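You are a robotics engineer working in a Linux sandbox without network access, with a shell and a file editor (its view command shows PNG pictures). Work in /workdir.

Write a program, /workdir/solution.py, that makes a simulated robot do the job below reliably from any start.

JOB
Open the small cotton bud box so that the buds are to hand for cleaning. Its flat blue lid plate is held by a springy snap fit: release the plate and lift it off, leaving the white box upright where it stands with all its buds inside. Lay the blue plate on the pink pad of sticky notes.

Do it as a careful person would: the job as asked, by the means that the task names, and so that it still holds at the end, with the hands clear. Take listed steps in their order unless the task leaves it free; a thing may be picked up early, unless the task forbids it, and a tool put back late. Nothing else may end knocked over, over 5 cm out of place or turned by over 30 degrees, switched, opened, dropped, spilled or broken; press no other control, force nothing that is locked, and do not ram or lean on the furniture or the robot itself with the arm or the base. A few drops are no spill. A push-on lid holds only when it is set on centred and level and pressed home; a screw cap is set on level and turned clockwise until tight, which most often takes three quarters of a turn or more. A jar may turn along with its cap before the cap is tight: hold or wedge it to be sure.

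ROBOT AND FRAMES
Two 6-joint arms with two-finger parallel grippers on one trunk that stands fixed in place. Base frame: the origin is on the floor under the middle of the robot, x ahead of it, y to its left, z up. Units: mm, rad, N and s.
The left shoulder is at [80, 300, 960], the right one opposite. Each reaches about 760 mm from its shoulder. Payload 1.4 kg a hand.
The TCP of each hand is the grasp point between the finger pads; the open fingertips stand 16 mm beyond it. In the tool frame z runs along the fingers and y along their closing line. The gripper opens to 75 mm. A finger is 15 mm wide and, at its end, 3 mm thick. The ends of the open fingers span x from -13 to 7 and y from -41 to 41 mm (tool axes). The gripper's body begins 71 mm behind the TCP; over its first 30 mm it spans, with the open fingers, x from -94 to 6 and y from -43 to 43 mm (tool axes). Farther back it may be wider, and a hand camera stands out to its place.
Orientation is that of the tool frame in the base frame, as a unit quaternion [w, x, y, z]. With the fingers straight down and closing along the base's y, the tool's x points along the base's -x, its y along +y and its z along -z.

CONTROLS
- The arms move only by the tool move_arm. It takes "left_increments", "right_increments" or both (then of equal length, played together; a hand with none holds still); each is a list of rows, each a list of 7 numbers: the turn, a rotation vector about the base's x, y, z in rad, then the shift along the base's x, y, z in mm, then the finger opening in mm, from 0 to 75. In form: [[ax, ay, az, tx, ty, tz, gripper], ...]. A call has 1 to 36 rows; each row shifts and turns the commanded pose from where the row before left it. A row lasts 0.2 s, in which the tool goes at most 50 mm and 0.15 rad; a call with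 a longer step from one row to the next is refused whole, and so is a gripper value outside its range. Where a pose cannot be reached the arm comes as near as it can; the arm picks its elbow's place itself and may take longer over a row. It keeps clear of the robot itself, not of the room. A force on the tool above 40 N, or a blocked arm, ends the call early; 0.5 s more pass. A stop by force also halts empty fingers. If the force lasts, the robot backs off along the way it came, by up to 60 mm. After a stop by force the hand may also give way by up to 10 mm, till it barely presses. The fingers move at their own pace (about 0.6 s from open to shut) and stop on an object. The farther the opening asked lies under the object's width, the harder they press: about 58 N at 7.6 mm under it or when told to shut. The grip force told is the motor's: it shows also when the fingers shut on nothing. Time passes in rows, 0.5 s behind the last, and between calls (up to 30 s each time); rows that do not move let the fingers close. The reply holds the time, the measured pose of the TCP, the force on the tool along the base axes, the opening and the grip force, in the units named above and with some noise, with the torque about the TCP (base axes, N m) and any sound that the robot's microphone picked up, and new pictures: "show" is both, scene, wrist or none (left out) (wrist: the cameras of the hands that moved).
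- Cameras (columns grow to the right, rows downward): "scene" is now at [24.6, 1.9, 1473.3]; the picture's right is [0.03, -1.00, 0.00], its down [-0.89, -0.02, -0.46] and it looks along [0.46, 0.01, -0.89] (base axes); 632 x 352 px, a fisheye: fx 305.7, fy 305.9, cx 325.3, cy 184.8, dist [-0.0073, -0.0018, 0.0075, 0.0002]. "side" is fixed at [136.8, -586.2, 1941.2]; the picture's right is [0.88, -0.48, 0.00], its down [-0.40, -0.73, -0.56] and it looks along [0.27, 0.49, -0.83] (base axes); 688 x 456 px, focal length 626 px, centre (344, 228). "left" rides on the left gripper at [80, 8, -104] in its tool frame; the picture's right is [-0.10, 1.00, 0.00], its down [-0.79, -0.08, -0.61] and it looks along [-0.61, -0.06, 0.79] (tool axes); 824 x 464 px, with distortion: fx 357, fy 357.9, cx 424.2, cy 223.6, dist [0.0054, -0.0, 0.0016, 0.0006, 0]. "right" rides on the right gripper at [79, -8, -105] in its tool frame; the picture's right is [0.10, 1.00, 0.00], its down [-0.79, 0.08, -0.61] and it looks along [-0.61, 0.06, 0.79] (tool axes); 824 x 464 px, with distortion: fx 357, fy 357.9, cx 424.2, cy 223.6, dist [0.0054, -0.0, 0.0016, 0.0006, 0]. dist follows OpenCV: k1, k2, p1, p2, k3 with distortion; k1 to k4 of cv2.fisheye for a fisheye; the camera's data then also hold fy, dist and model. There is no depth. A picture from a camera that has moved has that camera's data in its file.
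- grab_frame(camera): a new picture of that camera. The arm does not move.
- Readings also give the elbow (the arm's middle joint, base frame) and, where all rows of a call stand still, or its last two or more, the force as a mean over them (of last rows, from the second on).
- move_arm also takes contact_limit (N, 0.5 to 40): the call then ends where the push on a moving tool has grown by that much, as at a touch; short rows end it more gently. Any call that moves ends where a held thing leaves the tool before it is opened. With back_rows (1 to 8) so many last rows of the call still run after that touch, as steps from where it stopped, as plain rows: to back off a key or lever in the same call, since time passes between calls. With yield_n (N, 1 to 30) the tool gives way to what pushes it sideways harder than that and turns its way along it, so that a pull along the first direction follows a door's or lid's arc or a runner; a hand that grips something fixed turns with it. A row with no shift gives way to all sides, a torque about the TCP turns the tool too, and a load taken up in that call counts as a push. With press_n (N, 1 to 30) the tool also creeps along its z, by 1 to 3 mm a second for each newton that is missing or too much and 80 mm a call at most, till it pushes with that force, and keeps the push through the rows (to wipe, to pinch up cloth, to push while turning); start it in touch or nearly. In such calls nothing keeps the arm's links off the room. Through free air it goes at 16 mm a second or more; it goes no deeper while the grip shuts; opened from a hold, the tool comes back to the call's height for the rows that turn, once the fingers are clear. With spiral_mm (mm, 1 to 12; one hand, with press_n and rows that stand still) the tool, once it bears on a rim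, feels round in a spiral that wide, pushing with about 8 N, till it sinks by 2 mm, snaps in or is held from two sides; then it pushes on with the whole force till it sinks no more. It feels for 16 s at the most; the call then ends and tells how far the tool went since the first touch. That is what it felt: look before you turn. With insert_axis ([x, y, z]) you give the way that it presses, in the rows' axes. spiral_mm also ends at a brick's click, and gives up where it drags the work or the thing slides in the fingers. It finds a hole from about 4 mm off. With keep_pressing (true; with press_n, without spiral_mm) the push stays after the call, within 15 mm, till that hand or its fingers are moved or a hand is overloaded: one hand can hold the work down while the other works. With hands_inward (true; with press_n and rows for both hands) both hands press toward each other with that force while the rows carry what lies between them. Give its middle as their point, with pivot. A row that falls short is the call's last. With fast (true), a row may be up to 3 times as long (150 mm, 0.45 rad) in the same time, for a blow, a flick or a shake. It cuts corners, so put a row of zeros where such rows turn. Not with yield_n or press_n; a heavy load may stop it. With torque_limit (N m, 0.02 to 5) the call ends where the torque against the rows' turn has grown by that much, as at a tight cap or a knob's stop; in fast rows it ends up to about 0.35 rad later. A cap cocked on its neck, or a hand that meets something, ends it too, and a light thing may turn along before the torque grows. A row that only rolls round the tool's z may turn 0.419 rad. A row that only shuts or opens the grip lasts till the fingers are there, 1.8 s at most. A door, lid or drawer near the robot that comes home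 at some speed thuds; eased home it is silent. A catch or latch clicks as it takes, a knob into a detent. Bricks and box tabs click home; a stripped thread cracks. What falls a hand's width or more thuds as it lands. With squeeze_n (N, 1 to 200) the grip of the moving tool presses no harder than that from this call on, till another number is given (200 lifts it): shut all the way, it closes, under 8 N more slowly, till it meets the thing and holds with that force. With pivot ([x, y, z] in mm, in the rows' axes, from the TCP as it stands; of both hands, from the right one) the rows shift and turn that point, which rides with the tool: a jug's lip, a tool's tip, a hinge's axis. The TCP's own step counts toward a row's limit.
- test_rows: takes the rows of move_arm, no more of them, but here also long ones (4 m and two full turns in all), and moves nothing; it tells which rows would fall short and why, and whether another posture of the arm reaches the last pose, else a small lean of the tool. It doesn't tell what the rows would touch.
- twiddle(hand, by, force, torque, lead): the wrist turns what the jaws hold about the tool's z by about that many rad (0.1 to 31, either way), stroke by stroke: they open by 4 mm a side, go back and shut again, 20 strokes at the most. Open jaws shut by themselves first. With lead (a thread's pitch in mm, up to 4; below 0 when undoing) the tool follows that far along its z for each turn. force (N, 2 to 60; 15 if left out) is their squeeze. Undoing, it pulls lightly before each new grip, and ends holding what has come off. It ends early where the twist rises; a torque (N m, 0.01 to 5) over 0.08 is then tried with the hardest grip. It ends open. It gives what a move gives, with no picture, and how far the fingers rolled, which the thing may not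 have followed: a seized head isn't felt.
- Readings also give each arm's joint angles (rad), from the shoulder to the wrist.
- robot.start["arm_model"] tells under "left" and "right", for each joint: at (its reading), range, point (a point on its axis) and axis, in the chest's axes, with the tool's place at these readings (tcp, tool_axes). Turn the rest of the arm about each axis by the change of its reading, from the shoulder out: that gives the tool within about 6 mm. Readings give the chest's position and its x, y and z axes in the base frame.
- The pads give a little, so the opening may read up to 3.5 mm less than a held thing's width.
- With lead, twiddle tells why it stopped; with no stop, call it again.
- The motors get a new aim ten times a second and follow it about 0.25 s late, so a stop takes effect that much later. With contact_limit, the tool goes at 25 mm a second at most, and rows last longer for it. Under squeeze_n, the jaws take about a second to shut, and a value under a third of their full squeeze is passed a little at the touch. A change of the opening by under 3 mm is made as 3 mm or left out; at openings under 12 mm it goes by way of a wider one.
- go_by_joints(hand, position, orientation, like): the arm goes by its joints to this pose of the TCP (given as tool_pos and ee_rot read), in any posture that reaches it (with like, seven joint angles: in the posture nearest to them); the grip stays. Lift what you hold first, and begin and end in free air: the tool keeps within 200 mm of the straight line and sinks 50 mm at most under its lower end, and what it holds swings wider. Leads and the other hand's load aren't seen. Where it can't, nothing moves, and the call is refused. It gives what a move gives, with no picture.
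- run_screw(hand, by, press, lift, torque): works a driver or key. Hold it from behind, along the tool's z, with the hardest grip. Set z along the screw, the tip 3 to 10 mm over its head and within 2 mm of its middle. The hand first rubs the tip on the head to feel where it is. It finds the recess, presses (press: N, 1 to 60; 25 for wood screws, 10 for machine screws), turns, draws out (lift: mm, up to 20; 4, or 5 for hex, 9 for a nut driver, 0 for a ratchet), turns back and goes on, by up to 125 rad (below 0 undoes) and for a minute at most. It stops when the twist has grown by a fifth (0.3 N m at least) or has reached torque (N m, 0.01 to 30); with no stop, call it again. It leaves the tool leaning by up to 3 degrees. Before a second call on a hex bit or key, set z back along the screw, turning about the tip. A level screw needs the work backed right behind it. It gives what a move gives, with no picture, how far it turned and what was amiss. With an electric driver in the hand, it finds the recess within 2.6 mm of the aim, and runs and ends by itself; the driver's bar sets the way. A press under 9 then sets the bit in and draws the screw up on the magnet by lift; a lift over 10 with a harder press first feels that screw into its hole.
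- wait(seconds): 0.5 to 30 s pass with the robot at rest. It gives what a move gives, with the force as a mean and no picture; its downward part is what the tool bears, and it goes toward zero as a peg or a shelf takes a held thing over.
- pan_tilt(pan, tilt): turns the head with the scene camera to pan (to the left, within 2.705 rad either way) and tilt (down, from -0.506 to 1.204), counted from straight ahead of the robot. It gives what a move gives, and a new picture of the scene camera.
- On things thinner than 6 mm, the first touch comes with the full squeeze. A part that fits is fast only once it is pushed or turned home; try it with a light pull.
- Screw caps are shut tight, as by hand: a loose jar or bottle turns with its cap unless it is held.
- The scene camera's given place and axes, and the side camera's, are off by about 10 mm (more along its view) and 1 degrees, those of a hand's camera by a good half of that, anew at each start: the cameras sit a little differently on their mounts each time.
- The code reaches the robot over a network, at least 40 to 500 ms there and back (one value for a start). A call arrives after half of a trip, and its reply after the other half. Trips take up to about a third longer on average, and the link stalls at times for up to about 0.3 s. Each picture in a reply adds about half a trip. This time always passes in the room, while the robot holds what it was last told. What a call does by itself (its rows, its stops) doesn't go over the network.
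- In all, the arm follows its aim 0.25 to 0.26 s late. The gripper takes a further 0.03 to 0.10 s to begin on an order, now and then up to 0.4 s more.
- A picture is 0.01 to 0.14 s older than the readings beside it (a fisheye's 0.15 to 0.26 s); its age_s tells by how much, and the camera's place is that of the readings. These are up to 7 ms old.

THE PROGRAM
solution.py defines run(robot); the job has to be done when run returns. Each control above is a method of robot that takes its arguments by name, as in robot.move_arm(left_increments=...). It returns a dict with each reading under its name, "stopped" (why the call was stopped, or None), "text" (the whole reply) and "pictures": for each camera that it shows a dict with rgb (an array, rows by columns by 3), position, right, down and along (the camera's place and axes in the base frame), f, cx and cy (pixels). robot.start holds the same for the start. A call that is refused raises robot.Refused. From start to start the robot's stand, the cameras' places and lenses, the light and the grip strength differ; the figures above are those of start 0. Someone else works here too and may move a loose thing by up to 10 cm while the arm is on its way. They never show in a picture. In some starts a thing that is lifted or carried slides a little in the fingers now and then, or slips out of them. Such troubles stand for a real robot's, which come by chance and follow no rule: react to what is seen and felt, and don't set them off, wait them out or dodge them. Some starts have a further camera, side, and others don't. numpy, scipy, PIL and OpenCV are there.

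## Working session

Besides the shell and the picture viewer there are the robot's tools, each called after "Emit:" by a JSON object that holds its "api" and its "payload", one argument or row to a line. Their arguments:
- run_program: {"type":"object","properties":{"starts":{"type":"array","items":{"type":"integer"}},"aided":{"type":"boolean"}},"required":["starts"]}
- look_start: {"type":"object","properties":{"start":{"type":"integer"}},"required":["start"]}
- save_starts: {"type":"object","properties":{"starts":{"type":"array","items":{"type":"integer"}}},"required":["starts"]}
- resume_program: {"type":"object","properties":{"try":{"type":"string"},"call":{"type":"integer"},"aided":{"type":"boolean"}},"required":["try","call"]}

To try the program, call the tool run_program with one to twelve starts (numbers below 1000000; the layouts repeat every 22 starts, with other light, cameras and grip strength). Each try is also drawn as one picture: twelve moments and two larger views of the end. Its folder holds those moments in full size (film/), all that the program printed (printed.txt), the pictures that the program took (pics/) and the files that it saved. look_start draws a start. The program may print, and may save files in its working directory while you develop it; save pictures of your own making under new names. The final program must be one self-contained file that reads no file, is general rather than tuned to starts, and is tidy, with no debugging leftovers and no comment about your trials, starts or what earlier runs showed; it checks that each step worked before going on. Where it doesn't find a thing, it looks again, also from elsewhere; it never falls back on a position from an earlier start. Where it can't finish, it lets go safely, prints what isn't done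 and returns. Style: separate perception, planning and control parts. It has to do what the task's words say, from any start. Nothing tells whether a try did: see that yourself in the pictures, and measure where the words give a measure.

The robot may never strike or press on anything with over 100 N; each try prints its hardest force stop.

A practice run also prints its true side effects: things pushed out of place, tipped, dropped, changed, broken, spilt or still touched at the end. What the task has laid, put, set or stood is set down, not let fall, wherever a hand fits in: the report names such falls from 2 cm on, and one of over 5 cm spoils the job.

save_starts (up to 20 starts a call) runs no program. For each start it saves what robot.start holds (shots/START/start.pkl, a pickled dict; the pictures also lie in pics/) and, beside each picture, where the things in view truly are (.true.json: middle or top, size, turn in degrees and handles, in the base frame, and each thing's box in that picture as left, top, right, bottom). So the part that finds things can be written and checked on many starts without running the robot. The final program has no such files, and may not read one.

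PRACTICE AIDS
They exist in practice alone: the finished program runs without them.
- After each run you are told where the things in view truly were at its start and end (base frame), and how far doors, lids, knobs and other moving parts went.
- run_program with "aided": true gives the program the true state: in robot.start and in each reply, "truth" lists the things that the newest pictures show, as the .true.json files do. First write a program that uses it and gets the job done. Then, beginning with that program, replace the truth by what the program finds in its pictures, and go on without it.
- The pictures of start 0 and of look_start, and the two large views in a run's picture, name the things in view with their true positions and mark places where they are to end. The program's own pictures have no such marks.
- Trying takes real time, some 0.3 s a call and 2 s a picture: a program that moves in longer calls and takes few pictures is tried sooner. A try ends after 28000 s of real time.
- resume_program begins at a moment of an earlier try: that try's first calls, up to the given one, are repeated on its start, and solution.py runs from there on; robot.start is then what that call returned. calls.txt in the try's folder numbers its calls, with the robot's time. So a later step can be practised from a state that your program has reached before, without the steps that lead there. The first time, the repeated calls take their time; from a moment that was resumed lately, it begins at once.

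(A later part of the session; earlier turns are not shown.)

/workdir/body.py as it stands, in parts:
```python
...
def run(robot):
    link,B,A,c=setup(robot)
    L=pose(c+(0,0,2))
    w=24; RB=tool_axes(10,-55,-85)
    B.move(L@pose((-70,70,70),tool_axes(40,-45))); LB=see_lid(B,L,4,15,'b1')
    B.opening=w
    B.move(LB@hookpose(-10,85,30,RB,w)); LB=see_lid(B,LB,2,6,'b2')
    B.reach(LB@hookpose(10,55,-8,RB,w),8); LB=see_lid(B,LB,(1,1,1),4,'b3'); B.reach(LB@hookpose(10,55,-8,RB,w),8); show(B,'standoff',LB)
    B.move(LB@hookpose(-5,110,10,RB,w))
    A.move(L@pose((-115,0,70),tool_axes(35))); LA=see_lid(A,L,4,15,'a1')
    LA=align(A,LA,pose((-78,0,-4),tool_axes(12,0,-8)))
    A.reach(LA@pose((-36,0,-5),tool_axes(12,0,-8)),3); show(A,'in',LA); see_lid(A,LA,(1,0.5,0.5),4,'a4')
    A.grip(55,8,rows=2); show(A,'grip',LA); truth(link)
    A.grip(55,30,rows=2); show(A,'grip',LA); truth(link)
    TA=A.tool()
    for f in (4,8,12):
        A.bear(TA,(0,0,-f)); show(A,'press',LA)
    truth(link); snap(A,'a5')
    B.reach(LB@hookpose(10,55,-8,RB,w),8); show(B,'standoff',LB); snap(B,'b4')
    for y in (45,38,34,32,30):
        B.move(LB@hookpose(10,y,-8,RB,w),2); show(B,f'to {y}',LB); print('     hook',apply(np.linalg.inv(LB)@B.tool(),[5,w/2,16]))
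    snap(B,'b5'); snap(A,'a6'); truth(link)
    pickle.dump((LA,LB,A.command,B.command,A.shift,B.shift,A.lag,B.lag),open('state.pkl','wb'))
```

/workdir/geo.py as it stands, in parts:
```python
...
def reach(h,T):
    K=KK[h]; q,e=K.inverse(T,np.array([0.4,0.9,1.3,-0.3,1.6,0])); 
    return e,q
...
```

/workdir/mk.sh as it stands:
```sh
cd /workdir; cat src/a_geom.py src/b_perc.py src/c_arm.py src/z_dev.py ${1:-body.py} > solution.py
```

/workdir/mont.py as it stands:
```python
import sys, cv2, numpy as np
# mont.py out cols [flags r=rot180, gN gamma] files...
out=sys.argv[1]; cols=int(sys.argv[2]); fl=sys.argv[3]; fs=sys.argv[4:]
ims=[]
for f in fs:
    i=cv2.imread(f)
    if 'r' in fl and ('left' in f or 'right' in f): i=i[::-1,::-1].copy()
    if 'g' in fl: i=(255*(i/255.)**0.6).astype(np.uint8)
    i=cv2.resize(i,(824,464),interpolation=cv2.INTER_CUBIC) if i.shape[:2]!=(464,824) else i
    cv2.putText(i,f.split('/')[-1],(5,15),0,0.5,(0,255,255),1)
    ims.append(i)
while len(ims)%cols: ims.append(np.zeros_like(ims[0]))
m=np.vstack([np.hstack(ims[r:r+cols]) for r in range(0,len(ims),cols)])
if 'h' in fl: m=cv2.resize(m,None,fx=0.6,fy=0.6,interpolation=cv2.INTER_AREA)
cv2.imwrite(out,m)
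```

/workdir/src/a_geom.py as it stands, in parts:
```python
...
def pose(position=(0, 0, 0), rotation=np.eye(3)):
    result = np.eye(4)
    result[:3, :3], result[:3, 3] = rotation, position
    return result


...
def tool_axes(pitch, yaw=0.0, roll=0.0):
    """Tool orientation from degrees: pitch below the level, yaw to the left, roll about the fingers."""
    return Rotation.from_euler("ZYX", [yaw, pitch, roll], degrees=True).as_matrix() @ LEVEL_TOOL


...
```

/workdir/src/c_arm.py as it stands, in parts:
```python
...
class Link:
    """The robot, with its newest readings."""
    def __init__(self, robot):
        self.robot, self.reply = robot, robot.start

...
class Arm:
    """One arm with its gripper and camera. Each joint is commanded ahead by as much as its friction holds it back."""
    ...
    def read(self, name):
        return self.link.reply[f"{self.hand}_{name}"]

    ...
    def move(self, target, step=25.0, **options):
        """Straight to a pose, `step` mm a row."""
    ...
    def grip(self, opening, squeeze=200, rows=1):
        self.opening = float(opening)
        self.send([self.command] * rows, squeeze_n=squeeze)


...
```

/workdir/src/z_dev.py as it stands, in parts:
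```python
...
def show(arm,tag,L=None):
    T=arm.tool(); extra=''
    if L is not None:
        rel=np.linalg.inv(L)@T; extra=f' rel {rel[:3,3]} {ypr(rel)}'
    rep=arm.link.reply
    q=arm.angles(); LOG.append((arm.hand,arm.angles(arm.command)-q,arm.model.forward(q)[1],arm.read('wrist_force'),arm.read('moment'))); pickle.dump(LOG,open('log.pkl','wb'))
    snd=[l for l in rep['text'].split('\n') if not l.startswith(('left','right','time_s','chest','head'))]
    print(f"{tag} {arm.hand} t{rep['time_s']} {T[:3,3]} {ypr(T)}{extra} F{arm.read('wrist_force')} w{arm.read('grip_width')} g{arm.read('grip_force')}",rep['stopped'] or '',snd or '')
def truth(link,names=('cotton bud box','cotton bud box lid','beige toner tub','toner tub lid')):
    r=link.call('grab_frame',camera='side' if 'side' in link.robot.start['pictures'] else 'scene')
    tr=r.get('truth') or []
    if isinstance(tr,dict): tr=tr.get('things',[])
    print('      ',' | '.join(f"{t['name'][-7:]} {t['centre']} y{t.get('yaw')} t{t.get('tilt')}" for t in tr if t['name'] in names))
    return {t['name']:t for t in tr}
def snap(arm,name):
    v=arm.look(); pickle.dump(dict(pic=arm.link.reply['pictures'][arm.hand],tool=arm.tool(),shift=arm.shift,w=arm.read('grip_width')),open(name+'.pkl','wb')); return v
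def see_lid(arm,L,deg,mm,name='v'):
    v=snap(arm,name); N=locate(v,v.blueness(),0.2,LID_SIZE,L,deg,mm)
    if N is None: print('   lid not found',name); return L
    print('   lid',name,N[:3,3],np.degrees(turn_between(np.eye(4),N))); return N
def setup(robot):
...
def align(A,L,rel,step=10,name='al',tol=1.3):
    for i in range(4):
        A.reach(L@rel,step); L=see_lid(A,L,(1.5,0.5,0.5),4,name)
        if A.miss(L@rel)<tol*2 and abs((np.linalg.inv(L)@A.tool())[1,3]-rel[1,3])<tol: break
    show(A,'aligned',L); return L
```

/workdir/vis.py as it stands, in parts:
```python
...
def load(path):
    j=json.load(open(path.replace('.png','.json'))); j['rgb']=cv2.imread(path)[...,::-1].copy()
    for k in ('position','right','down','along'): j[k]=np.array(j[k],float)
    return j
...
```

```bash
cd /workdir; cat > t4.py <<'E'
exec(open('geo.py').read().split("if __name__")[0])
for c in [(680,70,934),(730,20,934),(680,20,934)]:
  print(c)
  for p,y,off in [(35,0,(-115,0,70)),(35,25,(-115,-55,70)),(30,25,(-115,-55,70)),(35,25,(-135,-65,75)),(30,0,(-140,0,70)),(25,0,(-120,0,70)),(12,0,(-36,0,-5)),(15,0,(-22,0,1))]:
    print('  ',p,y,off,'%.0f'%reach('right',pose(np.add(c,off),tool_axes(p,y)))[0],reach('right',pose(np.add(c,off),tool_axes(p,y)))[1].round(2).tolist())
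E
python3 t4.py; for r in 007 008 009 010; do echo == $r; cut -c1-200 runs/${r}_start0/printed.txt | head -40; done
```

```text
(680, 70, 934)
   35 0 (-115, 0, 70) 7 [0.75, 1.11, 0.27, 0.96, 2.17, 0.49]
   35 25 (-115, -55, 70) 0 [0.59, 0.62, 1.18, 0.39, 1.69, 0.09]
   30 25 (-115, -55, 70) 0 [0.59, 0.56, 1.34, 0.2, 1.7, 0.08]
   35 25 (-135, -65, 75) 0 [0.59, 0.52, 1.32, 0.35, 1.7, 0.09]
   30 0 (-140, 0, 70) 0 [0.8, 0.79, 0.92, 0.56, 2.24, 0.48]
   25 0 (-120, 0, 70) 0 [0.79, 0.79, 0.98, 0.38, 2.27, 0.4]
   12 0 (-36, 0, -5) 0 [0.71, 1.07, 0.98, -0.21, 2.26, 0.18]
   15 0 (-22, 0, 1) 0 [0.69, 1.15, 0.76, 0.0, 2.23, 0.21]
(730, 20, 934)
   35 0 (-115, 0, 70) 6 [0.62, 1.04, 0.43, 0.82, 2.07, 0.39]
   35 25 (-115, -55, 70) 0 [0.45, 0.71, 1.03, 0.44, 1.58, 0.01]
   30 25 (-115, -55, 70) 0 [0.45, 0.64, 1.21, 0.24, 1.58, 0.01]
   35 25 (-135, -65, 75) 0 [0.45, 0.6, 1.19, 0.39, 1.58, 0.01]
   30 0 (-140, 0, 70) 0 [0.67, 0.79, 0.93, 0.49, 2.13, 0.37]
   25 0 (-120, 0, 70) 0 [0.65, 0.81, 0.97, 0.33, 2.15, 0.31]
   12 0 (-36, 0, -5) 0 [0.59, 1.13, 0.88, -0.18, 2.14, 0.14]
   15 0 (-22, 0, 1) 0 [0.57, 1.24, 0.58, 0.06, 2.12, 0.16]
(680, 20, 934)
   35 0 (-115, 0, 70) 0 [0.68, 0.77, 0.91, 0.63, 2.11, 0.44]
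   35 25 (-115, -55, 70) 0 [0.49, 0.5, 1.36, 0.32, 1.62, 0.03]
   30 25 (-115, -55, 70) 0 [0.5, 0.45, 1.5, 0.14, 1.62, 0.03]
   35 25 (-135, -65, 75) 0 [0.5, 0.41, 1.48, 0.3, 1.62, 0.03]
   30 0 (-140, 0, 70) 0 [0.73, 0.6, 1.24, 0.39, 2.19, 0.42]
   25 0 (-120, 0, 70) 0 [0.72, 0.62, 1.28, 0.23, 2.21, 0.35]
   12 0 (-36, 0, -5) 0 [0.64, 0.92, 1.27, -0.36, 2.19, 0.15]
   15 0 (-22, 0, 1) 0 [0.62, 0.97, 1.11, -0.19, 2.17, 0.18]
== 007
       bud box [680.0, 70.0, 921.0] y0.0 t0 | tub lid [680.0, 70.0, 907.0] y0.0 t0 | box lid [680.0, 70.0, 932.0] y0.0 t0 | ner tub [680.0, 70.0, 853.0] y0.0 t0
Traceback (most recent call last):
  File "solution.py", line 414, in run
    arm.move(pose((420,300*s,980),tool_axes(70))); show(arm,'up')
    ~~~~~~~~^^^^^^^^^^^^^^^^^^^^^^^^^^^^^^^^^^^^^
  File "solution.py", line 347, in move
    path = self.joint_path(target, step)
  File "solution.py", line 335, in joint_path
    start, angles = self.tool(), [self.angles()]
                    ~~~~~~~~~^^
  File "solution.py", line 307, in tool
    w, x, y, z = self.read("ee_rot")
                 ~~~~~~~~~^^^^^^^^^^
  File "solution.py", line 304, in read
    return self.link.reply[f"{self.hand}_{name}"]
           ~~~~~~~~~~~~~~~^^^^^^^^^^^^^^^^^^^^^^^
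KeyError: 'left_ee_rot'
== 008
       bud box [680.0, 70.0, 921.0] y0.0 t0 | tub lid [680.0, 70.0, 907.0] y0.0 t0 | box lid [680.0, 70.0, 932.0] y0.0 t0 | ner tub [680.0, 70.0, 853.0] y0.0 t0
up left t3.0 [420.5 301.1 982.8] [69.3  0.3  0.3] F[2.6, -0.5, -0.7] w75.0 g0.1  
cal left t5.8 [ 559.5  227.8 1074.4] [ 16.  -10.3  -0.1] F[0.0, 0.6, 2.3] w75.0 g0.1  
[-6.1  1.3 -6.4]
up right t7.5 [ 423.1 -299.1  985.5] [68.7  0.7  0.6] F[4.2, -0.2, 1.3] w75.0 g0.0  
cal right t10.2 [ 559.8 -229.5 1072.2] [16.1  9.9  0.2] F[-1.5, 0.5, -0.1] w75.0 g0.0  
[-12.1  -4.9   5. ]
   lid v1 [684.9  61.6 944. ] [-4.6 -1.3  0.8]
   lid v2 [685.5  65.4 944.7] [-4.7 -1.4  0.9]
 left t20.5 [583.2  64.4 991.9] [37.1 -2.6 -5.7] rel [-101.2   -3.4   49.5] [38.6  0.1  0.2] F[-5.6, 3.4, -2.3] w75.0 g0.1  ['taken']
try left t23.3 [611.7  65.8 947. ] [18.5 -0.5 -5. ] rel [-73.7   1.3   4.2] [19.9  0.2 -0.1] F[1.0, -0.9, 1.8] w75.0 g0.0  
[ -5.4 -14.6 -11.1  -7.   -6.3  -4.1   0.4  13.5   6.   10.9   4.9   1.6]
try left t24.2 [611.3  64.  948.1] [18.4 -0.9 -5.2] rel [-74.1  -0.6   5.2] [19.9 -0.2 -0.2] F[0.4, 0.0, -0.5] w75.0 g0.1  
[ -5.4 -14.6 -11.1  -8.8  -4.2  -4.1   1.1  13.5   8.9  10.9   4.9   1.6]
try left t25.2 [611.   65.2 945.9] [18.5 -0.8 -4.7] rel [-74.4   0.8   3.1] [19.9 -0.   0.2] F[0.0, -0.1, 2.7] w75.0 g0.1  
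[ -5.4 -14.6 -11.1  -6.1  -4.2  -4.1   1.1  13.3   8.   10.9   5.9   1.6]
try left t26.2 [609.7  66.2 944.7] [19.  -0.5 -4.7] rel [-75.8   1.9   2. ] [20.4  0.3  0.3] F[-0.2, 1.5, -0.9] w75.0 g0.0  
[ -5.4 -14.6 -11.8  -6.1  -4.2  -4.1   2.   13.3   8.    5.6   4.7   1.4]
   lid v30 [680.2  66.4 948.9] [-5.1 -1.6  0.9]
 left t26.2 [609.7  66.2 944.7] [19.  -0.5 -4.7] rel [-70.6   1.2  -2.2] [20.6  0.5  0.7] F[-0.2, 1.5, -0.9] w75.0 g0.0  ['taken']
try left t27.3 [605.1  65.7 948.3] [18.6 -0.9 -5.2] rel [-75.1   0.5   1.5] [20.3  0.   0.1] F[6.2, -4.2, 0.6] w75.0 g0.0  
[ -5.4 -15.8 -11.8  -8.3  -4.2  -4.1   2.5  13.3   8.6   5.6   4.7   1.7]
try left t28.3 [604.7  66.1 949.3] [18.4 -0.8 -5.2] rel [-75.5   0.8   2.5] [20.   0.   0.1] F[3.7, -2.2, -1.0] w75.0 g0.0  
[ -5.4 -15.  -11.8  -6.8  -4.2  -4.1   2.5  13.3   8.6   5.6   5.1   1.7]
try left t29.3 [605.1  66.  949. ] [18.4 -0.9 -5.3] rel [-75.1   0.7   2.2] [20.  -0.1  0. ] F[-3.9, 2.7, 0.5] w75.0 g0.0  
[ -5.4 -15.  -14.   -6.8  -4.2  -4.1   2.5  13.3   8.6   7.8   5.1   2.7]
try left t30.2 [606.4  64.6 952.9] [18.1 -1.1 -5.6] rel [-73.7  -1.    5.9] [19.8 -0.2 -0.2] F[-0.1, 0.0, -1.1] w75.0 g0.0  
[ -5.4 -15.   -9.6  -6.8  -4.2  -4.1   3.   13.3   8.6   5.9   7.1   2.7]
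   lid v31 [680.6  66.  949. ] [-5.  -1.6  0.9]
 left t30.2 [606.4  64.6 952.9] [18.1 -1.1 -5.6] rel [-74.1  -0.6   5.9] [19.8 -0.2 -0.3] F[-0.1, 0.0, -1.1] w75.0 g0.0  ['taken']
in left t34.8 [658.9  67.6 950.4] [17.9 -0.8 -5.6] rel [-21.7   1.8   2.2] [19.5 -0.  -0.3] F[-5.7, 2.5, 0.9] w75.0 g0.0  
in left t35.8 [658.9  65.4 949.4] [18.3 -0.8 -5.2] rel [-21.7  -0.3   1. ] [20.  -0.   0.1] F[-4.6, 1.9, 0.0] w75.0 g0.1  
   lid v4 [679.3  67.6 947.1] [-4.8 -1.7  1. ]
       bud box [680.0, 70.0, 921.0] y0.0 t0 | box lid [680.0, 70.0, 932.0] y0.0 t0 | tub lid [680.0, 70.0, 907.0] y0.0 t0 | ner tub [680.0, 70.0, 853.0] y0.0 t0
grip left t37.9 [659.1  65.6 949.4] [18.3 -0.8 -5.3] rel [-21.5  -0.1   1. ] [19.9  0.1  0. ] F[-3.9, 2.4, 0.3] w67.3 g15.4  
       bud box [680.0, 68.0, 921.0] y1.0 t0 | box lid [680.0, 68.0, 932.0] y1.0 t0 | tub lid [680.0, 70.0, 907.0] y0.0 t0 | ner tub [680.0, 70.0, 853.0] y0.0 t0
lift left t40.2 [658.9  67.  956.4] [18.7 -0.7 -5. ] rel [-21.5   0.7   8.1] [20.4  0.2  0.3] F[0.3, 0.6, -2.5] w67.3 g15.0  
       bud box [679.0, 69.0, 926.0] y1.0 t1 | box lid [680.0, 69.0, 937.0] y1.0 t1 | tub lid [680.0, 70.0, 907.0] y0.0 t0 | ner tub [680.0, 70.0, 853.0] y0.0 t0
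== 009
       bud box [680.0, 70.0, 921.0] y0.0 t0 | tub lid [680.0, 70.0, 907.0] y0.0 t0 | box lid [680.0, 70.0, 932.0] y0.0 t0 | ner tub [680.0, 70.0, 853.0] y0.0 t0
[-6.4  1.3 -6.1]
[-12.1  -4.9   5. ]
   lid v1 [685.2  61.9 944.1] [-4.7 -1.3  0.8]
   lid v3 [683.   66.2 948.8] [-5.  -1.5  0.9]
   lid v40 [687.9  61.9 943.1] [-9.  -1.3  0.6]
in left t24.9 [661.5  66.1 948.6] [18.7 -0.9 -5.2] rel [-21.5   0.3   0.4] [20.3 -0.1  0.2] F[-5.9, 2.0, 0.7] w75.0 g0.1  ['taken']
GRIP -22 1 20 [(0.0, 10.2), (0.0, 10.3), (0.0, 10.4), (0.0, 10.2)]
       bud box [739.0, 66.0, 921.0] y-41.0 t0 | tub lid [680.0, 70.0, 907.0] y0.0 t0 | box lid [739.0, 66.0, 932.0] y-41.0 t0 | ner tub [680.0, 70.0, 853.0] y0.0 t0
   lid not found v41
in left t36.4 [660.4  65.  945. ] [18.5 -0.8 -5.1] rel [-22.7  -0.5  -3.2] [20.1  0.1  0.2] F[-0.1, 0.3, 2.1] w75.0 g0.1  ['taken']
GRIP -22 -4 20 [(0.0, 0.1), (0.0, 0.1), (0.0, 0.1), (0.0, 0.0)]
       bud box [739.0, 66.0, 921.0] y-41.0 t0 | tub lid [680.0, 70.0, 907.0] y0.0 t0 | box lid [739.0, 66.0, 932.0] y-41.0 t0 | ner tub [680.0, 70.0, 853.0] y0.0 t0
   lid not found v42
in left t47.8 [661.1  65.8 937.4] [18.5 -0.7 -5.2] rel [-22.2   1.  -10.8] [20.1  0.1  0.1] F[-1.2, -0.9, 2.0] w75.0 g0.1  ['taken']
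GRIP -22 -11 20 [(0.0, 0.1), (0.0, 0.1), (0.0, 0.0), (0.0, 0.0)]
       bud box [739.0, 66.0, 921.0] y-41.0 t0 | tub lid [680.0, 70.0, 907.0] y0.0 t0 | box lid [739.0, 66.0, 932.0] y-41.0 t0 | ner tub [680.0, 70.0, 853.0] y0.0 t0
   lid not found v43
in left t61.0 [678.1  65.6 938.6] [18.5 -1.1 -5.4] rel [ -5.2   0.4 -10. ] [20.1 -0.3 -0. ] F[-5.6, 3.2, 1.0] w74.6 g0.1  ['taken']
GRIP -5 -9 20 [(0.0, 0.0), (0.0, 0.0), (0.0, 0.0), (0.0, 0.1)]
       bud box [780.0, 32.0, 845.0] y2.0 t87 | tub lid [680.0, 71.0, 907.0] y0.0 t0 | ner tub [680.0, 71.0, 853.0] y0.0 t0 | box lid [791.0, 32.0, 846.0] y2.0 t87
   lid not found v44
in left t80.3 [648.   64.4 932.1] [ 3.8  0.6 -4.9] rel [-35.5   0.2 -15.8] [5.2 0.  0.1] F[4.2, -2.3, -1.8] w75.0 g0.0  ['taken']
GRIP -35 -15 5 [(0.0, 0.1), (0.0, 0.1), (0.0, 0.0), (0.0, 0.1)]
       bud box [780.0, 32.0, 845.0] y2.0 t87 | tub lid [680.0, 71.0, 907.0] y0.0 t0 | ner tub [680.0, 71.0, 853.0] y0.0 t0 | box lid [791.0, 32.0, 846.0] y2.0 t87
   lid not found v45
in left t92.9 [638.3  64.8 932.2] [ 3.8  0.6 -4.9] rel [-45.1   0.8 -15.4] [5.2 0.  0.1] F[0.7, 0.4, -3.8] w75.0 g0.1  ['taken']
GRIP -45 -15 5 [(0.0, 0.2), (0.0, 0.1), (0.0, 0.0), (0.0, 0.0)]
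       bud box [780.0, 32.0, 845.0] y2.0 t87 | tub lid [680.0, 74.0, 907.0] y-1.0 t0 | ner tub [680.0, 74.0, 853.0] y-1.0 t0 | box lid [791.0, 32.0, 846.0] y2.0 t87
   lid not found v46
in left t104.7 [633.2  64.4 931.9] [ 3.6  0.7 -5. ] rel [-50.3   0.5 -15.6] [5.1 0.1 0.1] F[5.4, -2.0, -1.3] w75.0 g0.1  ['taken']
GRIP -50 -15 5 [(0.0, 0.1), (0.0, 0.0), (0.0, 0.0), (0.0, 0.1)]
       bud box [780.0, 32.0, 845.0] y2.0 t87 | tub lid [680.0, 74.0, 907.0] y-1.0 t0 | ner tub [680.0, 74.0, 853.0] y-1.0 t0 | box lid [791.0, 32.0, 846.0] y2.0 t87
== 010
       bud box [680.0, 70.0, 921.0] y0.0 t0 | tub lid [680.0, 70.0, 907.0] y0.0 t0 | box lid [680.0, 70.0, 932.0] y0.0 t0 | ner tub [680.0, 70.0, 853.0] y0.0 t0
[-6.1  1.3 -6.4]
[-12.1  -4.9   5. ]
   lid v1 [684.5  61.6 944.2] [-4.6 -1.3  0.8]
   lid al [680.7  66.2 947.9] [-5.1 -1.5  1. ]
   lid al [681.6  68.8 948.3] [-5.  -1.5  1.1]
   lid al [681.1  68.8 947.6] [-5.  -1.5  1.1]
aligned left t27.5 [606.5  66.8 949. ] [18.1 -0.7 -5.4] rel [-74.6  -0.8   3.2] [19.7 -0.1 -0.1] F[-5.4, 2.2, 1.2] w75.0 g0.1  ['taken']
   lid v40 [674.8  68.2 945.4] [-4.9 -1.5  1.1]
in left t32.1 [659.2  68.7 948.3] [18.  -0.4 -5.4] rel [-21.9   0.2   1.3] [19.5  0.1 -0.1] F[-4.8, 2.8, -0.2] w75.0 g0.1  ['taken']
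GRIP -22 1 20 [(67.7, 6.6), (67.3, 15.5), (67.1, 27.8), (67.0, 57.0)]
       bud box [680.0, 70.0, 921.0] y0.0 t0 | box lid [680.0, 70.0, 932.0] y0.0 t0 | tub lid [680.0, 70.0, 907.0] y0.0 t0 | ner tub [680.0, 70.0, 853.0] y0.0 t0
   lid v41 [680.   69.2 947.2] [-4.9 -1.6  1.2]
in left t40.7 [659.5  69.  942.8] [18.6 -0.5 -5.3] rel [-21.7   1.   -4.2] [20.1  0.1 -0. ] F[-6.5, 2.8, 0.9] w75.0 g0.1  ['taken']
GRIP -22 -4 20 [(67.9, 6.2), (67.6, 15.6), (67.3, 27.5), (67.0, 56.1)]
       bud box [680.0, 71.0, 921.0] y0.0 t0 | box lid [680.0, 71.0, 932.0] y0.0 t0 | tub lid [680.0, 70.0, 907.0] y0.0 t0 | ner tub [680.0, 70.0, 853.0] y0.0 t0
   lid v42 [679.3  69.6 947. ] [-4.9 -1.6  1.1]
in left t50.4 [659.5  67.1 936.1] [18.5 -0.8 -5.5] rel [-21.9  -0.3 -11. ] [20.1 -0.2 -0.2] F[-0.2, 0.4, 1.7] w75.0 g0.1  ['taken']
GRIP -22 -11 20 [(67.3, 9.1), (67.2, 16.0), (67.0, 27.3), (66.7, 56.4)]
       bud box [681.0, 70.0, 921.0] y1.0 t0 | box lid [681.0, 70.0, 932.0] y1.0 t0 | tub lid [680.0, 70.0, 907.0] y0.0 t0 | ner tub [680.0, 70.0, 853.0] y0.0 t0
   lid v43 [675.4  72.4 944.3] [-4.8 -1.6  1.3]
in left t58.4 [676.1  68.  939.7] [18.3 -0.7 -5.6] rel [-5.2 -0.  -7.8] [19.8 -0.  -0.3] F[-6.4, 2.4, 0.1] w75.0 g0.0  ['taken']
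GRIP -5 -9 20 [(67.9, 6.5), (67.5, 16.0), (67.3, 27.8), (67.0, 56.8)]
       bud box [681.0, 69.0, 921.0] y1.0 t0 | box lid [681.0, 69.0, 932.0] y1.0 t0 | tub lid [680.0, 70.0, 907.0] y0.0 t0 | ner tub [680.0, 70.0, 853.0] y0.0 t0
   lid not found v44
in left t73.2 [646.1  67.6 933.5] [ 3.4  0.7 -5. ] rel [-35.4   0.7 -13.2] [ 4.9 -0.1  0. ] F[-3.2, 2.2, -1.0] w75.0 g0.1  ['taken']
GRIP -35 -13 5 [(67.7, 6.3), (67.3, 15.7), (67.1, 27.4), (67.0, 56.9)]
       bud box [680.0, 70.0, 921.0] y0.0 t0 | box lid [680.0, 70.0, 932.0] y0.0 t0 | tub lid [680.0, 70.0, 907.0] y0.0 t0 | ner tub [680.0, 70.0, 853.0] y0.0 t0
   lid not found v45
in left t84.1 [635.9  66.  933.3] [ 3.6  0.6 -5.2] rel [-45.6  -0.7 -13.3] [ 5.1 -0.1 -0.1] F[0.2, -0.8, 0.8] w75.0 g0.1  ['taken']
GRIP -45 -13 5 [(67.5, 8.0), (67.3, 15.9), (67.1, 28.4), (66.8, 56.6)]
       bud box [680.0, 69.0, 921.0] y0.0 t0 | box lid [680.0, 69.0, 932.0] y0.0 t0 | tub lid [680.0, 70.0, 907.0] y0.0 t0 | ner tub [680.0, 70.0, 853.0] y0.0 t0
   lid v46 [678.3  68.5 949.8] [-5.7 -1.7  1. ]
in left t92.3 [631.9  67.4 933.2] [ 3.6  0.9 -5.1] rel [-49.6   0.8 -13.2] [ 5.1  0.2 -0. ] F[-1.4, 1.2, 1.1] w75.0 g0.1  ['taken']
GRIP -50 -13 5 [(67.5, 8.4), (67.2, 15.2), (67.0, 27.7), (66.7, 55.9)]
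       bud box [681.0, 69.0, 921.0] y0.0 t0 | box lid [681.0, 69.0, 932.0] y0.0 t0 | tub lid [680.0, 70.0, 907.0] y0.0 t0 | ner tub [680.0, 70.0, 853.0] y0.0 t0
```

```bash
cd /workdir; sed -i 's/A.move(L@pose((-115,0,70),tool_axes(35)))/A.move(L@pose((-125,-60,72),tool_axes(35,25)))/' body.py; sh mk.sh; tail -20 solution.py | head -5
```

```text
    w=24; RB=tool_axes(10,-55,-85)
    B.move(L@pose((-70,70,70),tool_axes(40,-45))); LB=see_lid(B,L,4,15,'b1')
    B.opening=w
    B.move(LB@hookpose(-10,85,30,RB,w)); LB=see_lid(B,LB,2,6,'b2')
    B.reach(LB@hookpose(10,55,-8,RB,w),8); LB=see_lid(B,LB,(1,1,1),4,'b3'); B.reach(LB@hookpose(10,55,-8,RB,w),8); show(B,'standoff',LB)
```

Emit:
{"api": "run_program", "payload": {
  "starts": [0],
  "aided": true
}}

```text
start 0: the program ran to its end; ended at 76 s after 65 calls; force stops 0; side effects: cotton bud box is still touched; cotton bud box/cap is still touched; picture: runs/012_start0/film.png
truly, at the start (base frame, mm): cotton bud box middle [680.0, 70.0, 921.0], turned 0.0 degrees; black USB plug middle [543.0, 243.0, 804.0], turned -59.0 degrees; black USB lead middle [568.0, 411.0, 802.0]; sticky notes middle [530.0, 70.0, 805.0], turned 0.0 degrees; second white USB plug middle [644.0, 489.0, 804.0], turned -23.0 degrees; white USB lead middle [524.0, 605.0, 809.0]; toner tub lid middle [680.0, 70.0, 907.0], turned 0.0 degrees; cotton bud box lid middle [680.0, 70.0, 932.0], turned 0.0 degrees; beige toner tub middle [680.0, 70.0, 853.0], turned 0.0 degrees; inspection lamp middle [600.0, 623.0, 955.0], turned 20.0 degrees; second black USB plug middle [786.0, 334.0, 804.0], turned -42.0 degrees; dark grey laptop middle [564.0, 280.0, 521.0], turned -90.0 degrees; black laptop lid middle [568.0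, 242.0, 510.0], turned to -0.0 degrees (shut 0.0, open 135.0); black laptop middle [568.0, 242.0, 497.0], turned -91.0 degrees
truly, at the end (base frame, mm): cotton bud box middle [688.0, 62.0, 925.0], turned -2.0 degrees; toner tub lid middle [680.0, 70.0, 907.0], turned 0.0 degrees; cotton bud box lid middle [688.0, 63.0, 936.0], turned -2.0 degrees; beige toner tub middle [680.0, 70.0, 853.0], turned 0.0 degrees; sticky notes middle [530.0, 70.0, 805.0], turned 0.0 degrees; pen pot middle [860.0, 250.0, 849.0], turned 0.0 degrees; black USB plug middle [543.0, 243.0, 804.0], turned -59.0 degrees; black USB lead middle [568.0, 411.0, 802.0]; glue gun middle [632.0, -29.0, 505.0], turned 0.0 degrees
truly, parts that move: black laptop lid turns from 0 (shut) to 135 (open) degrees: -0 at the start, -0 to -0 on the way, -0 at the end
 y0.0 t0 | ner tub [680.0, 70.0, 853.0] y0.0 t0
grip right t52.6 [659.7  67.6 923.6] [14.1  0.1 -7.2] rel [-34.7  -0.6  -4.6] [11.9  0.1 -7.7] F[-6.9, -5.1, 1.7] w67.0 g26.4  
       bud box [683.0, 73.0, 925.0] y1.0 t7 | box lid [683.0, 75.0, 936.0] y1.0 t7 | tub lid [680.0, 70.0, 907.0] y0.0 t0 | ner tub [680.0, 70.0, 853.0] y0.0 t0
press right t54.3 [659.1  68.5 921.9] [14.2  0.2 -7.1] rel [-35.3   0.3  -6.3] [12.   0.2 -7.6] F[0.1, 0.9, 2.8] w67.0 g26.6  
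press right t56.4 [660.5  70.1 925.9] [13.7  0.1 -5.6] rel [-34.    1.9  -2.3] [11.5  0.1 -6.1] F[3.1, 2.1, 0.0] w67.0 g26.7 stopped in row 5 (right hand): the arm was blocked; the commanded pose is now the measured one ['stops so far: 1', 'stopped in row 5 (right hand): the arm was blocked; the commanded pose is now the measured one']
press right t58.5 [659.9  69.5 922.8] [14.3 -0.2 -5.7] rel [-34.5   1.3  -5.4] [12.1 -0.2 -6.2] F[-0.4, 0.8, 0.4] w67.0 g26.1 stopped in row 5 (right hand): the arm was blocked; the commanded pose is now the measured one ['stops so far: 2', 'stopped in row 5 (right hand): the arm was blocked; the commanded pose is now the measured one']
       bud box [684.0, 74.0, 925.0] y0.0 t6 | box lid [684.0, 75.0, 935.0] y0.0 t6 | tub lid [680.0, 70.0, 907.0] y0.0 t0 | ner tub [680.0, 70.0, 853.0] y0.0 t0
standoff left t66.3 [687.1 130.7 948.7] [  7.8 -54.6 -86.3] rel [ 5.3 68.9  4.9] [ 10.5 -54.9 -85.1] F[2.9, -0.1, -2.2] w24.3 g0.1  ['stops so far: 2']
to 45 left t68.4 [688.4 122.7 947.2] [  7.4 -54.6 -86.3] rel [ 6.5 60.9  3. ] [ 10.1 -54.9 -85. ] F[-7.5, 0.4, 0.9] w24.3 g0.1  ['stops so far: 2']
     hook [ 11.1  47.5 -12. ]
to 38 left t70.4 [690.  120.3 948. ] [  7.6 -53.7 -86.4] rel [ 8.1 58.5  3.7] [ 10.3 -54.  -85.1] F[7.8, 1.7, -1.1] w24.3 g0.3  ['stops so far: 2']
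     hook [ 12.8  45.2 -11.4]
to 34 left t72.4 [691.3 115.1 954.8] [  7.5 -53.6 -86.1] rel [ 9.4 52.9 10.2] [ 10.2 -53.9 -84.8] F[3.2, 1.9, -1.8] w24.3 g0.7  ['stops so far: 2']
     hook [14.2 39.7 -4.8]
to 32 left t74.2 [689.4 111.2 947.9] [  7.6 -54.  -86.7] rel [ 7.4 49.4  3.1] [ 10.3 -54.3 -85.5] F[0.4, 3.0, 1.7] w24.3 g0.5  ['stops so far: 2']
     hook [ 12.   36.1 -11.9]
to 30 left t75.8 [689.5 108.7 951.8] [  7.5 -54.2 -86. ] rel [ 7.5 46.7  6.9] [ 10.1 -54.5 -84.7] F[0.6, 3.0, -1.5] w24.4 g0.0  ['stops so far: 2']
     hook [12.3 33.4 -8.1]
       bud box [688.0, 62.0, 925.0] y-2.0 t6 | tub lid [680.0, 70.0, 907.0] y0.0 t0 | box lid [688.0, 63.0, 936.0] y-2.0 t6 | ner tub [680.0, 70.0, 853.0] y0.0 t0
```

```bash
cd /workdir; cut -c1-220 runs/012_start0/printed.txt | head -24; ls runs/012_start0/pics | grep png | tr '\n' ' '; cat runs/012_start0/calls.txt | cut -c1-100 | tail -40
```

```text
       bud box [680.0, 70.0, 921.0] y0.0 t0 | tub lid [680.0, 70.0, 907.0] y0.0 t0 | box lid [680.0, 70.0, 932.0] y0.0 t0 | ner tub [680.0, 70.0, 853.0] y0.0 t0
[-6.7  1.3 -6.7]
[-12.   -4.8   5.4]
   lid b1 [682.4  61.6 947.2] [-2.9 -0.6  0.5]
   lid not found b2
   lid not found b3
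standoff left t26.7 [687.7 130.6 951.2] [  7.1 -54.7 -86.5] rel [ 5.9 68.6  7.4] [  9.8 -55.  -85.2] F[8.6, -0.6, -1.0] w24.3 g0.0  
   lid a1 [685.2  68.1 922.1] [0.7 2.4 0. ]
   lid al [695.3  68.  925.7] [ 0.4  2.3 -0.1]
   lid al [697.2  64.6 925.9] [ 0.3  2.3 -0.3]
   lid al [696.   66.  926.6] [ 0.4  2.2 -0.2]
   lid al [694.6  68.1 926.9] [ 0.5  2.2 -0.2]
aligned right t46.1 [618.   66.5 927. ] [14.  -0.1 -7.5] rel [-76.5  -1.8  -2.7] [11.8 -0.1 -8. ] F[5.6, 3.5, -1.4] w75.0 g0.1  ['taken']
in right t49.9 [658.3  68.  923.6] [13.7 -0.2 -7.2] rel [-36.1  -0.2  -4.6] [11.6 -0.2 -7.7] F[-6.6, -5.7, -0.2] w75.0 g0.0  
   lid a4 [697.1  66.1 927.4] [ 0.3  2.1 -0.3]
grip right t51.5 [659.4  67.5 923.8] [14.1  0.  -7.3] rel [-35.   -0.7  -4.4] [11.9  0.  -7.8] F[-2.2, -1.7, 0.5] w67.5 g8.4  
       bud box [683.0, 73.0, 925.0] y1.0 t7 | box lid [683.0, 75.0, 936.0] y1.0 t7 | tub lid [680.0, 70.0, 907.0] y0.0 t0 | ner tub [680.0, 70.0, 853.0] y0.0 t0
grip right t52.6 [659.7  67.6 923.6] [14.1  0.1 -7.2] rel [-34.7  -0.6  -4.6] [11.9  0.1 -7.7] F[-6.9, -5.1, 1.7] w67.0 g26.4  
       bud box [683.0, 73.0, 925.0] y1.0 t7 | box lid [683.0, 75.0, 936.0] y1.0 t7 | tub lid [680.0, 70.0, 907.0] y0.0 t0 | ner tub [680.0, 70.0, 853.0] y0.0 t0
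press right t54.3 [659.1  68.5 921.9] [14.2  0.2 -7.1] rel [-35.3   0.3  -6.3] [12.   0.2 -7.6] F[0.1, 0.9, 2.8] w67.0 g26.6  
press right t56.4 [660.5  70.1 925.9] [13.7  0.1 -5.6] rel [-34.    1.9  -2.3] [11.5  0.1 -6.1] F[3.1, 2.1, 0.0] w67.0 g26.7 stopped in row 5 (right hand): the arm was blocked; the commanded pose is now the measured one 
press right t58.5 [659.9  69.5 922.8] [14.3 -0.2 -5.7] rel [-34.5   1.3  -5.4] [12.1 -0.2 -6.2] F[-0.4, 0.8, 0.4] w67.0 g26.1 stopped in row 5 (right hand): the arm was blocked; the commanded pose is now the measured one
       bud box [684.0, 74.0, 925.0] y0.0 t6 | box lid [684.0, 75.0, 935.0] y0.0 t6 | tub lid [680.0, 70.0, 907.0] y0.0 t0 | ner tub [680.0, 70.0, 853.0] y0.0 t0
standoff left t66.3 [687.1 130.7 948.7] [  7.8 -54.6 -86.3] rel [ 5.3 68.9  4.9] [ 10.5 -54.9 -85.1] F[2.9, -0.1, -2.2] w24.3 g0.1  ['stops so far: 2']
000_left.png 000_right.png 000_scene.png 000_side.png 001_scene.png 002_side.png 005_left.png 009_right.png 012_left.png 014_left.png 021_left.png 029_right.png 031_right.png 034_right.png 041_right.png 048_right.png 050_right.png 053_side.png 055_side.png 060_side.png 061_right.png 068_left.png 076_left.png 077_right.png 078_side.png 26 34.8 s grab_frame
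27 35.9 s move_arm
28 35.9 s grab_frame
29 37.0 s move_arm
30 38.0 s move_arm
31 39.0 s move_arm
32 39.9 s move_arm
33 40.9 s move_arm
34 41.0 s grab_frame
35 42.0 s move_arm
36 43.2 s move_arm
37 44.2 s move_arm
38 45.2 s move_arm
39 46.1 s move_arm
40 46.2 s grab_frame
41 49.9 s move_arm
42 50.0 s grab_frame
43 51.5 s move_arm
44 51.6 s grab_frame
45 52.6 s move_arm
46 52.7 s grab_frame
47 54.3 s move_arm
48 56.4 s move_arm
49 58.5 s move_arm
50 58.7 s grab_frame
51 58.8 s grab_frame
52 61.2 s move_arm
53 62.4 s move_arm
54 63.8 s move_arm
55 65.1 s move_arm
56 66.3 s move_arm
57 66.4 s grab_frame
58 68.4 s move_arm
59 70.4 s move_arm
60 72.4 s move_arm
61 74.2 s move_arm
62 75.8 s move_arm
63 75.8 s grab_frame
64 75.9 s grab_frame
65 76.0 s grab_frame
```

View /workdir/runs/012_start0/film.png

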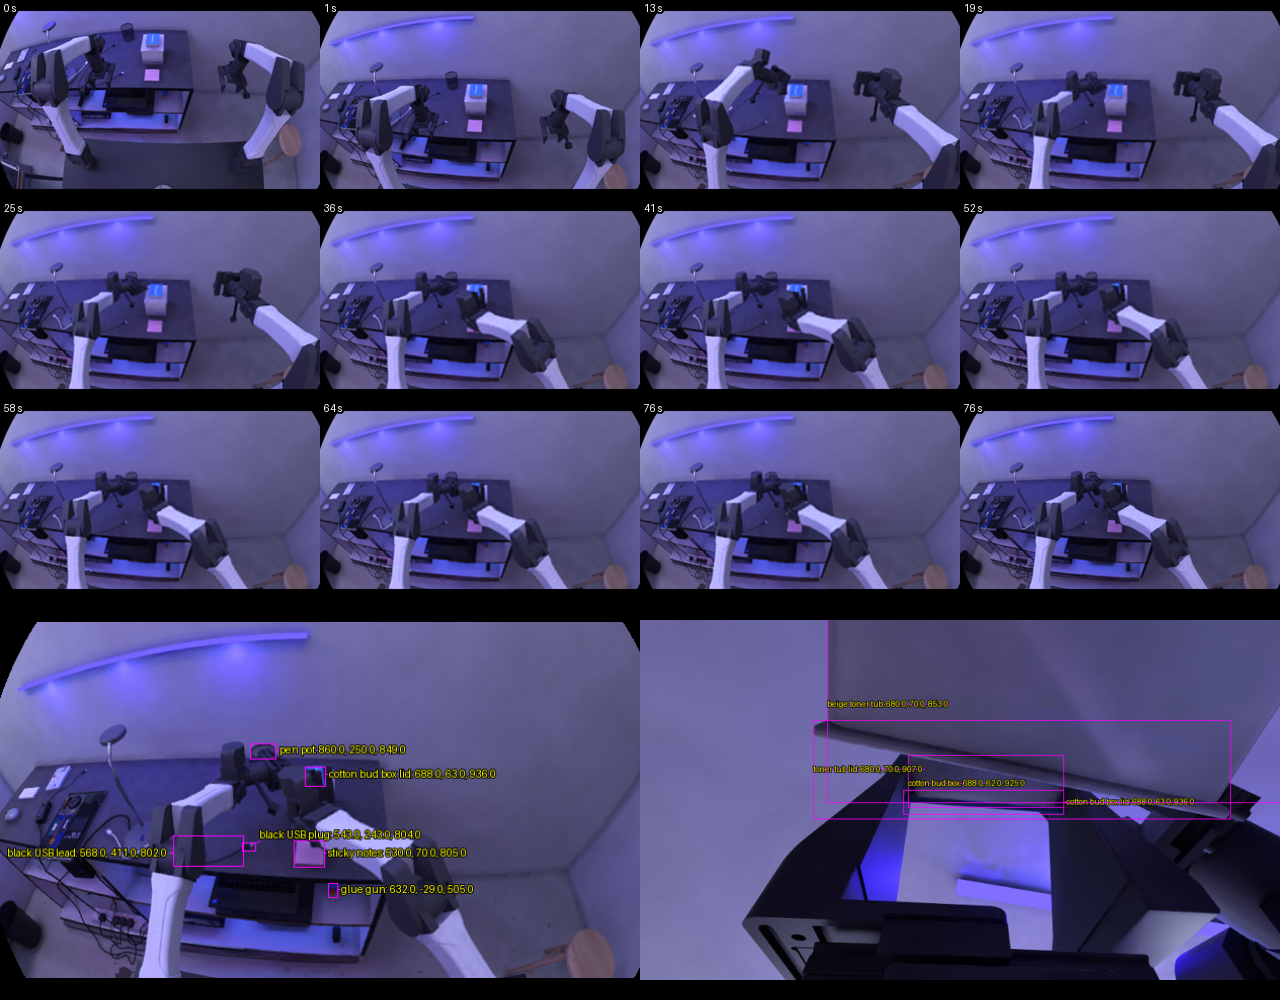

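```bash
cd /workdir; P=runs/012_start0/pics; python3 mont.py m0.png 2 rg $P/050_right.png $P/061_right.png $P/068_left.png $P/076_left.png
```

```text
(no output)
```

View /workdir/m0.png

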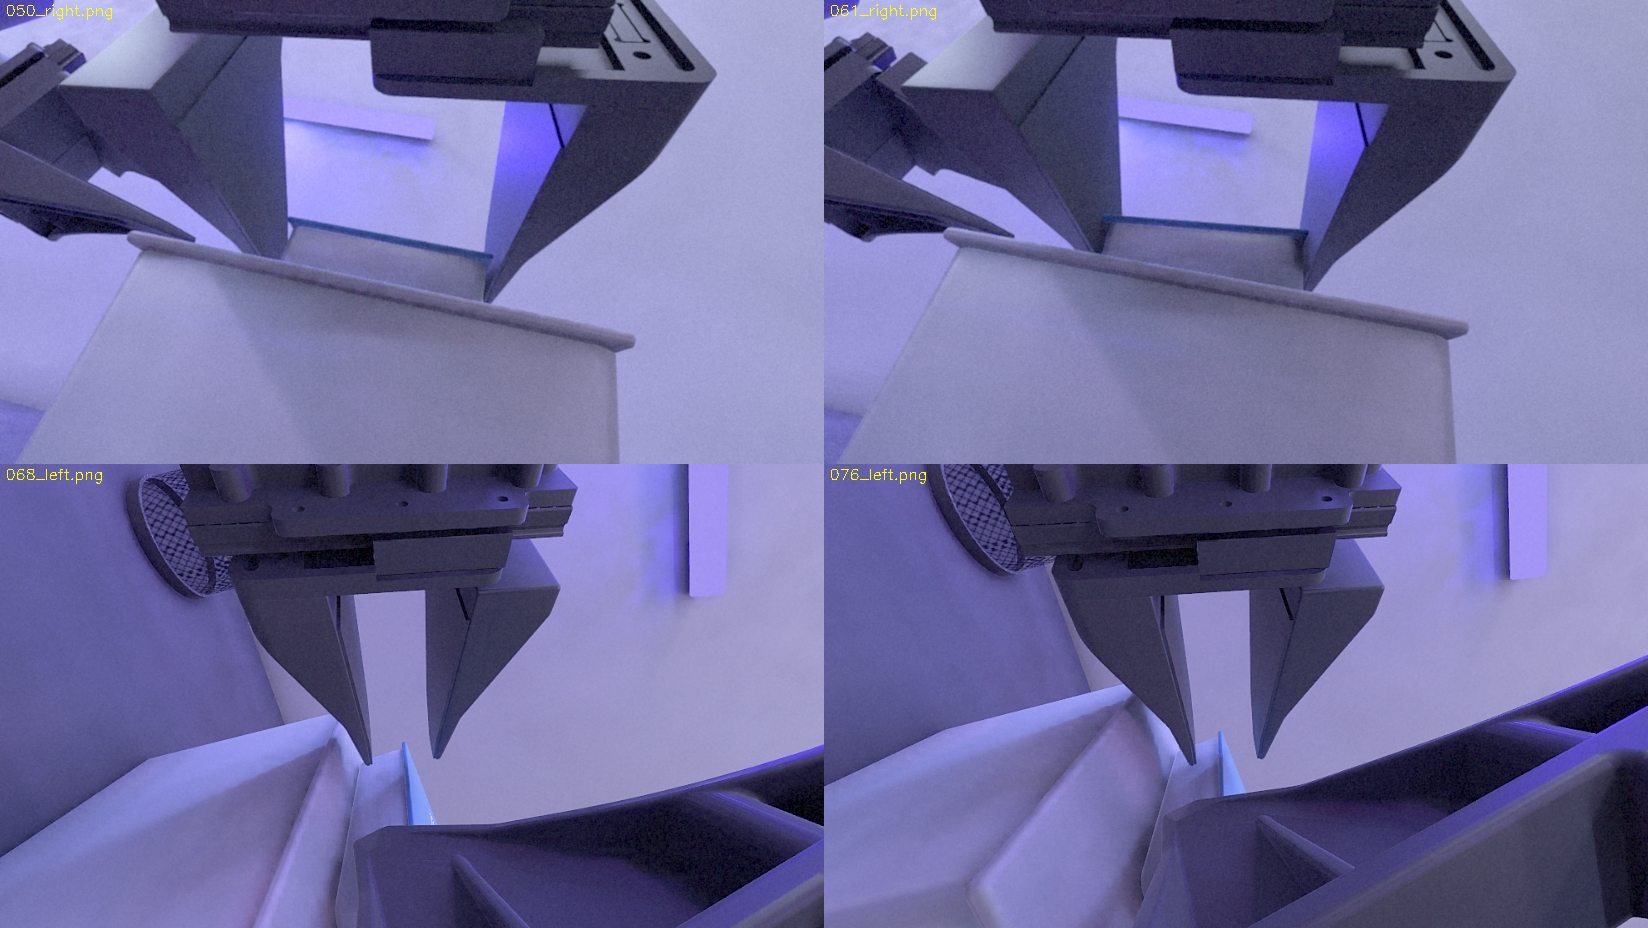

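```bash
cd /workdir; cat > t5.py <<'E'
import pickle,numpy as np,sys
np.set_printoptions(precision=2,suppress=True,linewidth=170)
LOG=[]
for f in sys.argv[1:]: LOG+=pickle.load(open(f,'rb'))
X=[];Y=[]
for h,d,J,F,M in LOG:
    J=J.copy(); J[:3]/=1000
    tau=-J.T@np.r_[F,M]
    X.append(d);Y.append(tau); print(h[0],d*1000,tau,F)
X=np.array(X);Y=np.array(Y)
for j in range(6):
    A=np.c_[X[:,j],np.ones(len(X))]; k=np.linalg.lstsq(A,Y[:,j],rcond=None)[0]; print(j,k,np.std(A@k-Y[:,j]))
E
python3 t5.py runs/012_start0/log.pkl; grep -n "blocked" -r runs/012_start0/calls.txt | head
```

```text
l [  0.3  -18.96  13.91  -8.14  -4.59  -1.55] [ 1.08 -0.59  0.63  0.15 -1.35  0.02] [8.6, -0.6, -1.0]
r [  2.31 -14.18  -2.41   4.24  -3.44   2.14] [ 0.09 -0.68  0.57  0.44  0.56 -0.15] [5.6, 3.5, -1.4]
r [ -3.36  18.34 -21.84  20.84  -8.21   0.12] [ 1.07 -0.35 -1.2  -0.84 -0.93  0.13] [-6.6, -5.7, -0.2]
r [-0.29 14.95 -9.24  5.97 -0.53 -0.79] [ 0.22  0.31 -0.1  -0.13 -0.27  0.  ] [-2.2, -1.7, 0.5]
r [ 0.32 14.1  -8.39  6.39  1.61 -1.61] [ 0.54  0.86 -0.43 -0.57 -0.82  0.2 ] [-6.9, -5.1, 1.7]
r [ -0.99  32.06  11.75  80.74 -12.49   3.49] [-0.49  2.04  1.43  0.71  0.04 -0.07] [0.1, 0.9, 2.8]
r [0. 0. 0. 0. 0. 0.] [-0.05  0.25  0.63  0.52  0.25 -0.18] [3.1, 2.1, 0.0]
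r [0. 0. 0. 0. 0. 0.] [-0.56  0.45  0.38  0.27  0.06 -0.18] [-0.4, 0.8, 0.4]
l [  5.2  -36.72  11.93  -8.62  -0.27   0.59] [ 0.4  -1.26 -0.4  -0.12 -0.49  0.12] [2.9, -0.1, -2.2]
l [  9.08  -1.97   4.05 -12.93   3.01   7.02] [-1.16  0.49 -0.57 -0.15  1.25  0.02] [-7.5, 0.4, 0.9]
l [ 17.58 -39.72  12.24  -8.81  -6.44   7.08] [ 2.4  -0.59  0.55  0.16 -1.29  0.07] [7.8, 1.7, -1.1]
l [ 21.52 -36.28  12.91 -20.36 -15.83  10.15] [ 1.81 -1.05 -0.27 -0.08 -0.71  0.14] [3.2, 1.9, -1.8]
l [ 23.67  -3.03  13.54 -14.24 -18.43   4.68] [ 1.97  1.02  0.64  0.22 -0.22 -0.05] [0.4, 3.0, 1.7]
l [ 26.25 -38.58  13.   -20.9  -20.62   3.98] [ 2.04 -0.94 -0.53 -0.21 -0.37  0.07] [0.6, 3.0, -1.5]
0 [72.74  0.14] 0.7611151368601632
1 [32.66  0.25] 0.5127289877498002
2 [29.9  -0.01] 0.5934771183106367
3 [4.67 0.02] 0.38549617705293715
4 [23.87 -0.16] 0.6656188791591224
5 [ 5.3 -0. ] 0.11647369078375866
```

```bash
cd /workdir; cat >> src/z_dev.py <<'E'
def save_state(link,arms,name='state',**kw):
    start={k:v for k,v in link.first.items() if k!='pictures'}; start['pictures']={k:None for k in link.first['pictures']}
    pickle.dump(dict(start=start,arms={a.hand:(a.command,a.shift,a.lag,a.opening) for a in arms},kw=kw,reply={k:v for k,v in link.reply.items() if k!='pictures'}),open(name+'.pkl','wb'))
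    print('saved',name,'at t',link.reply['time_s'])
def load_state(robot,path):
    S=pickle.load(open('/workdir/runs/'+path,'rb')); link=Link(robot); link.first=S['start']; link.reply={**S['start'],**S['reply'],**robot.start}; arms=[]
    for h in ('left','right'):
        a=Arm(link,h); a.command,a.shift,a.lag,a.opening=S['arms'][h]; arms.append(a)
    return link,arms[0],arms[1],S['kw']
E
sed -i "s/self.robot, self.reply = robot, robot.start/self.robot, self.reply = robot, robot.start\n        self.first = robot.start/" src/c_arm.py
sed -i "s/'side' in link.robot.start\['pictures'\]/'side' in link.first['pictures']/" src/z_dev.py
sed -i "s/def truth(link,names=('cotton bud box','cotton bud box lid','beige toner tub','toner tub lid'))/def truth(link,names=('cotton bud box','cotton bud box lid','beige toner tub'))/" src/z_dev.py
cat > body.py <<'E'
def run(robot):
    link,A,B,c=setup(robot)
    L=pose(c+(0,0,2))
    B.move(L@pose((-45,-110,60),tool_axes(20,78))); B.reach(L@pose((-45,-85,45),tool_axes(20,80)),10,3); snap(B,'o0')
    A.move(L@pose((-110,0,75),tool_axes(40))); LA=see_lid(A,L,4,15,'a1')
    LA=align(A,LA,pose((-75,0,3),tool_axes(20)))
    A.reach(LA@pose((-75,0,-12),tool_axes(9)),4); show(A,'low',LA)
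    A.reach(LA@pose((-48,0,-13),tool_axes(9)),3); show(A,'in',LA); snap(B,'o1'); truth(link)
    A.reach(LA@pose((-48,0,-16),tool_axes(9)),1); show(A,'down',LA); snap(B,'o2'); truth(link)
    A.grip(55,15,rows=2); show(A,'grip',LA); snap(B,'o3'); truth(link)
    A.grip(75,15,rows=2)
    save_state(link,(A,B),LA=LA)
E
sh mk.sh
```

```text
(no output)
```

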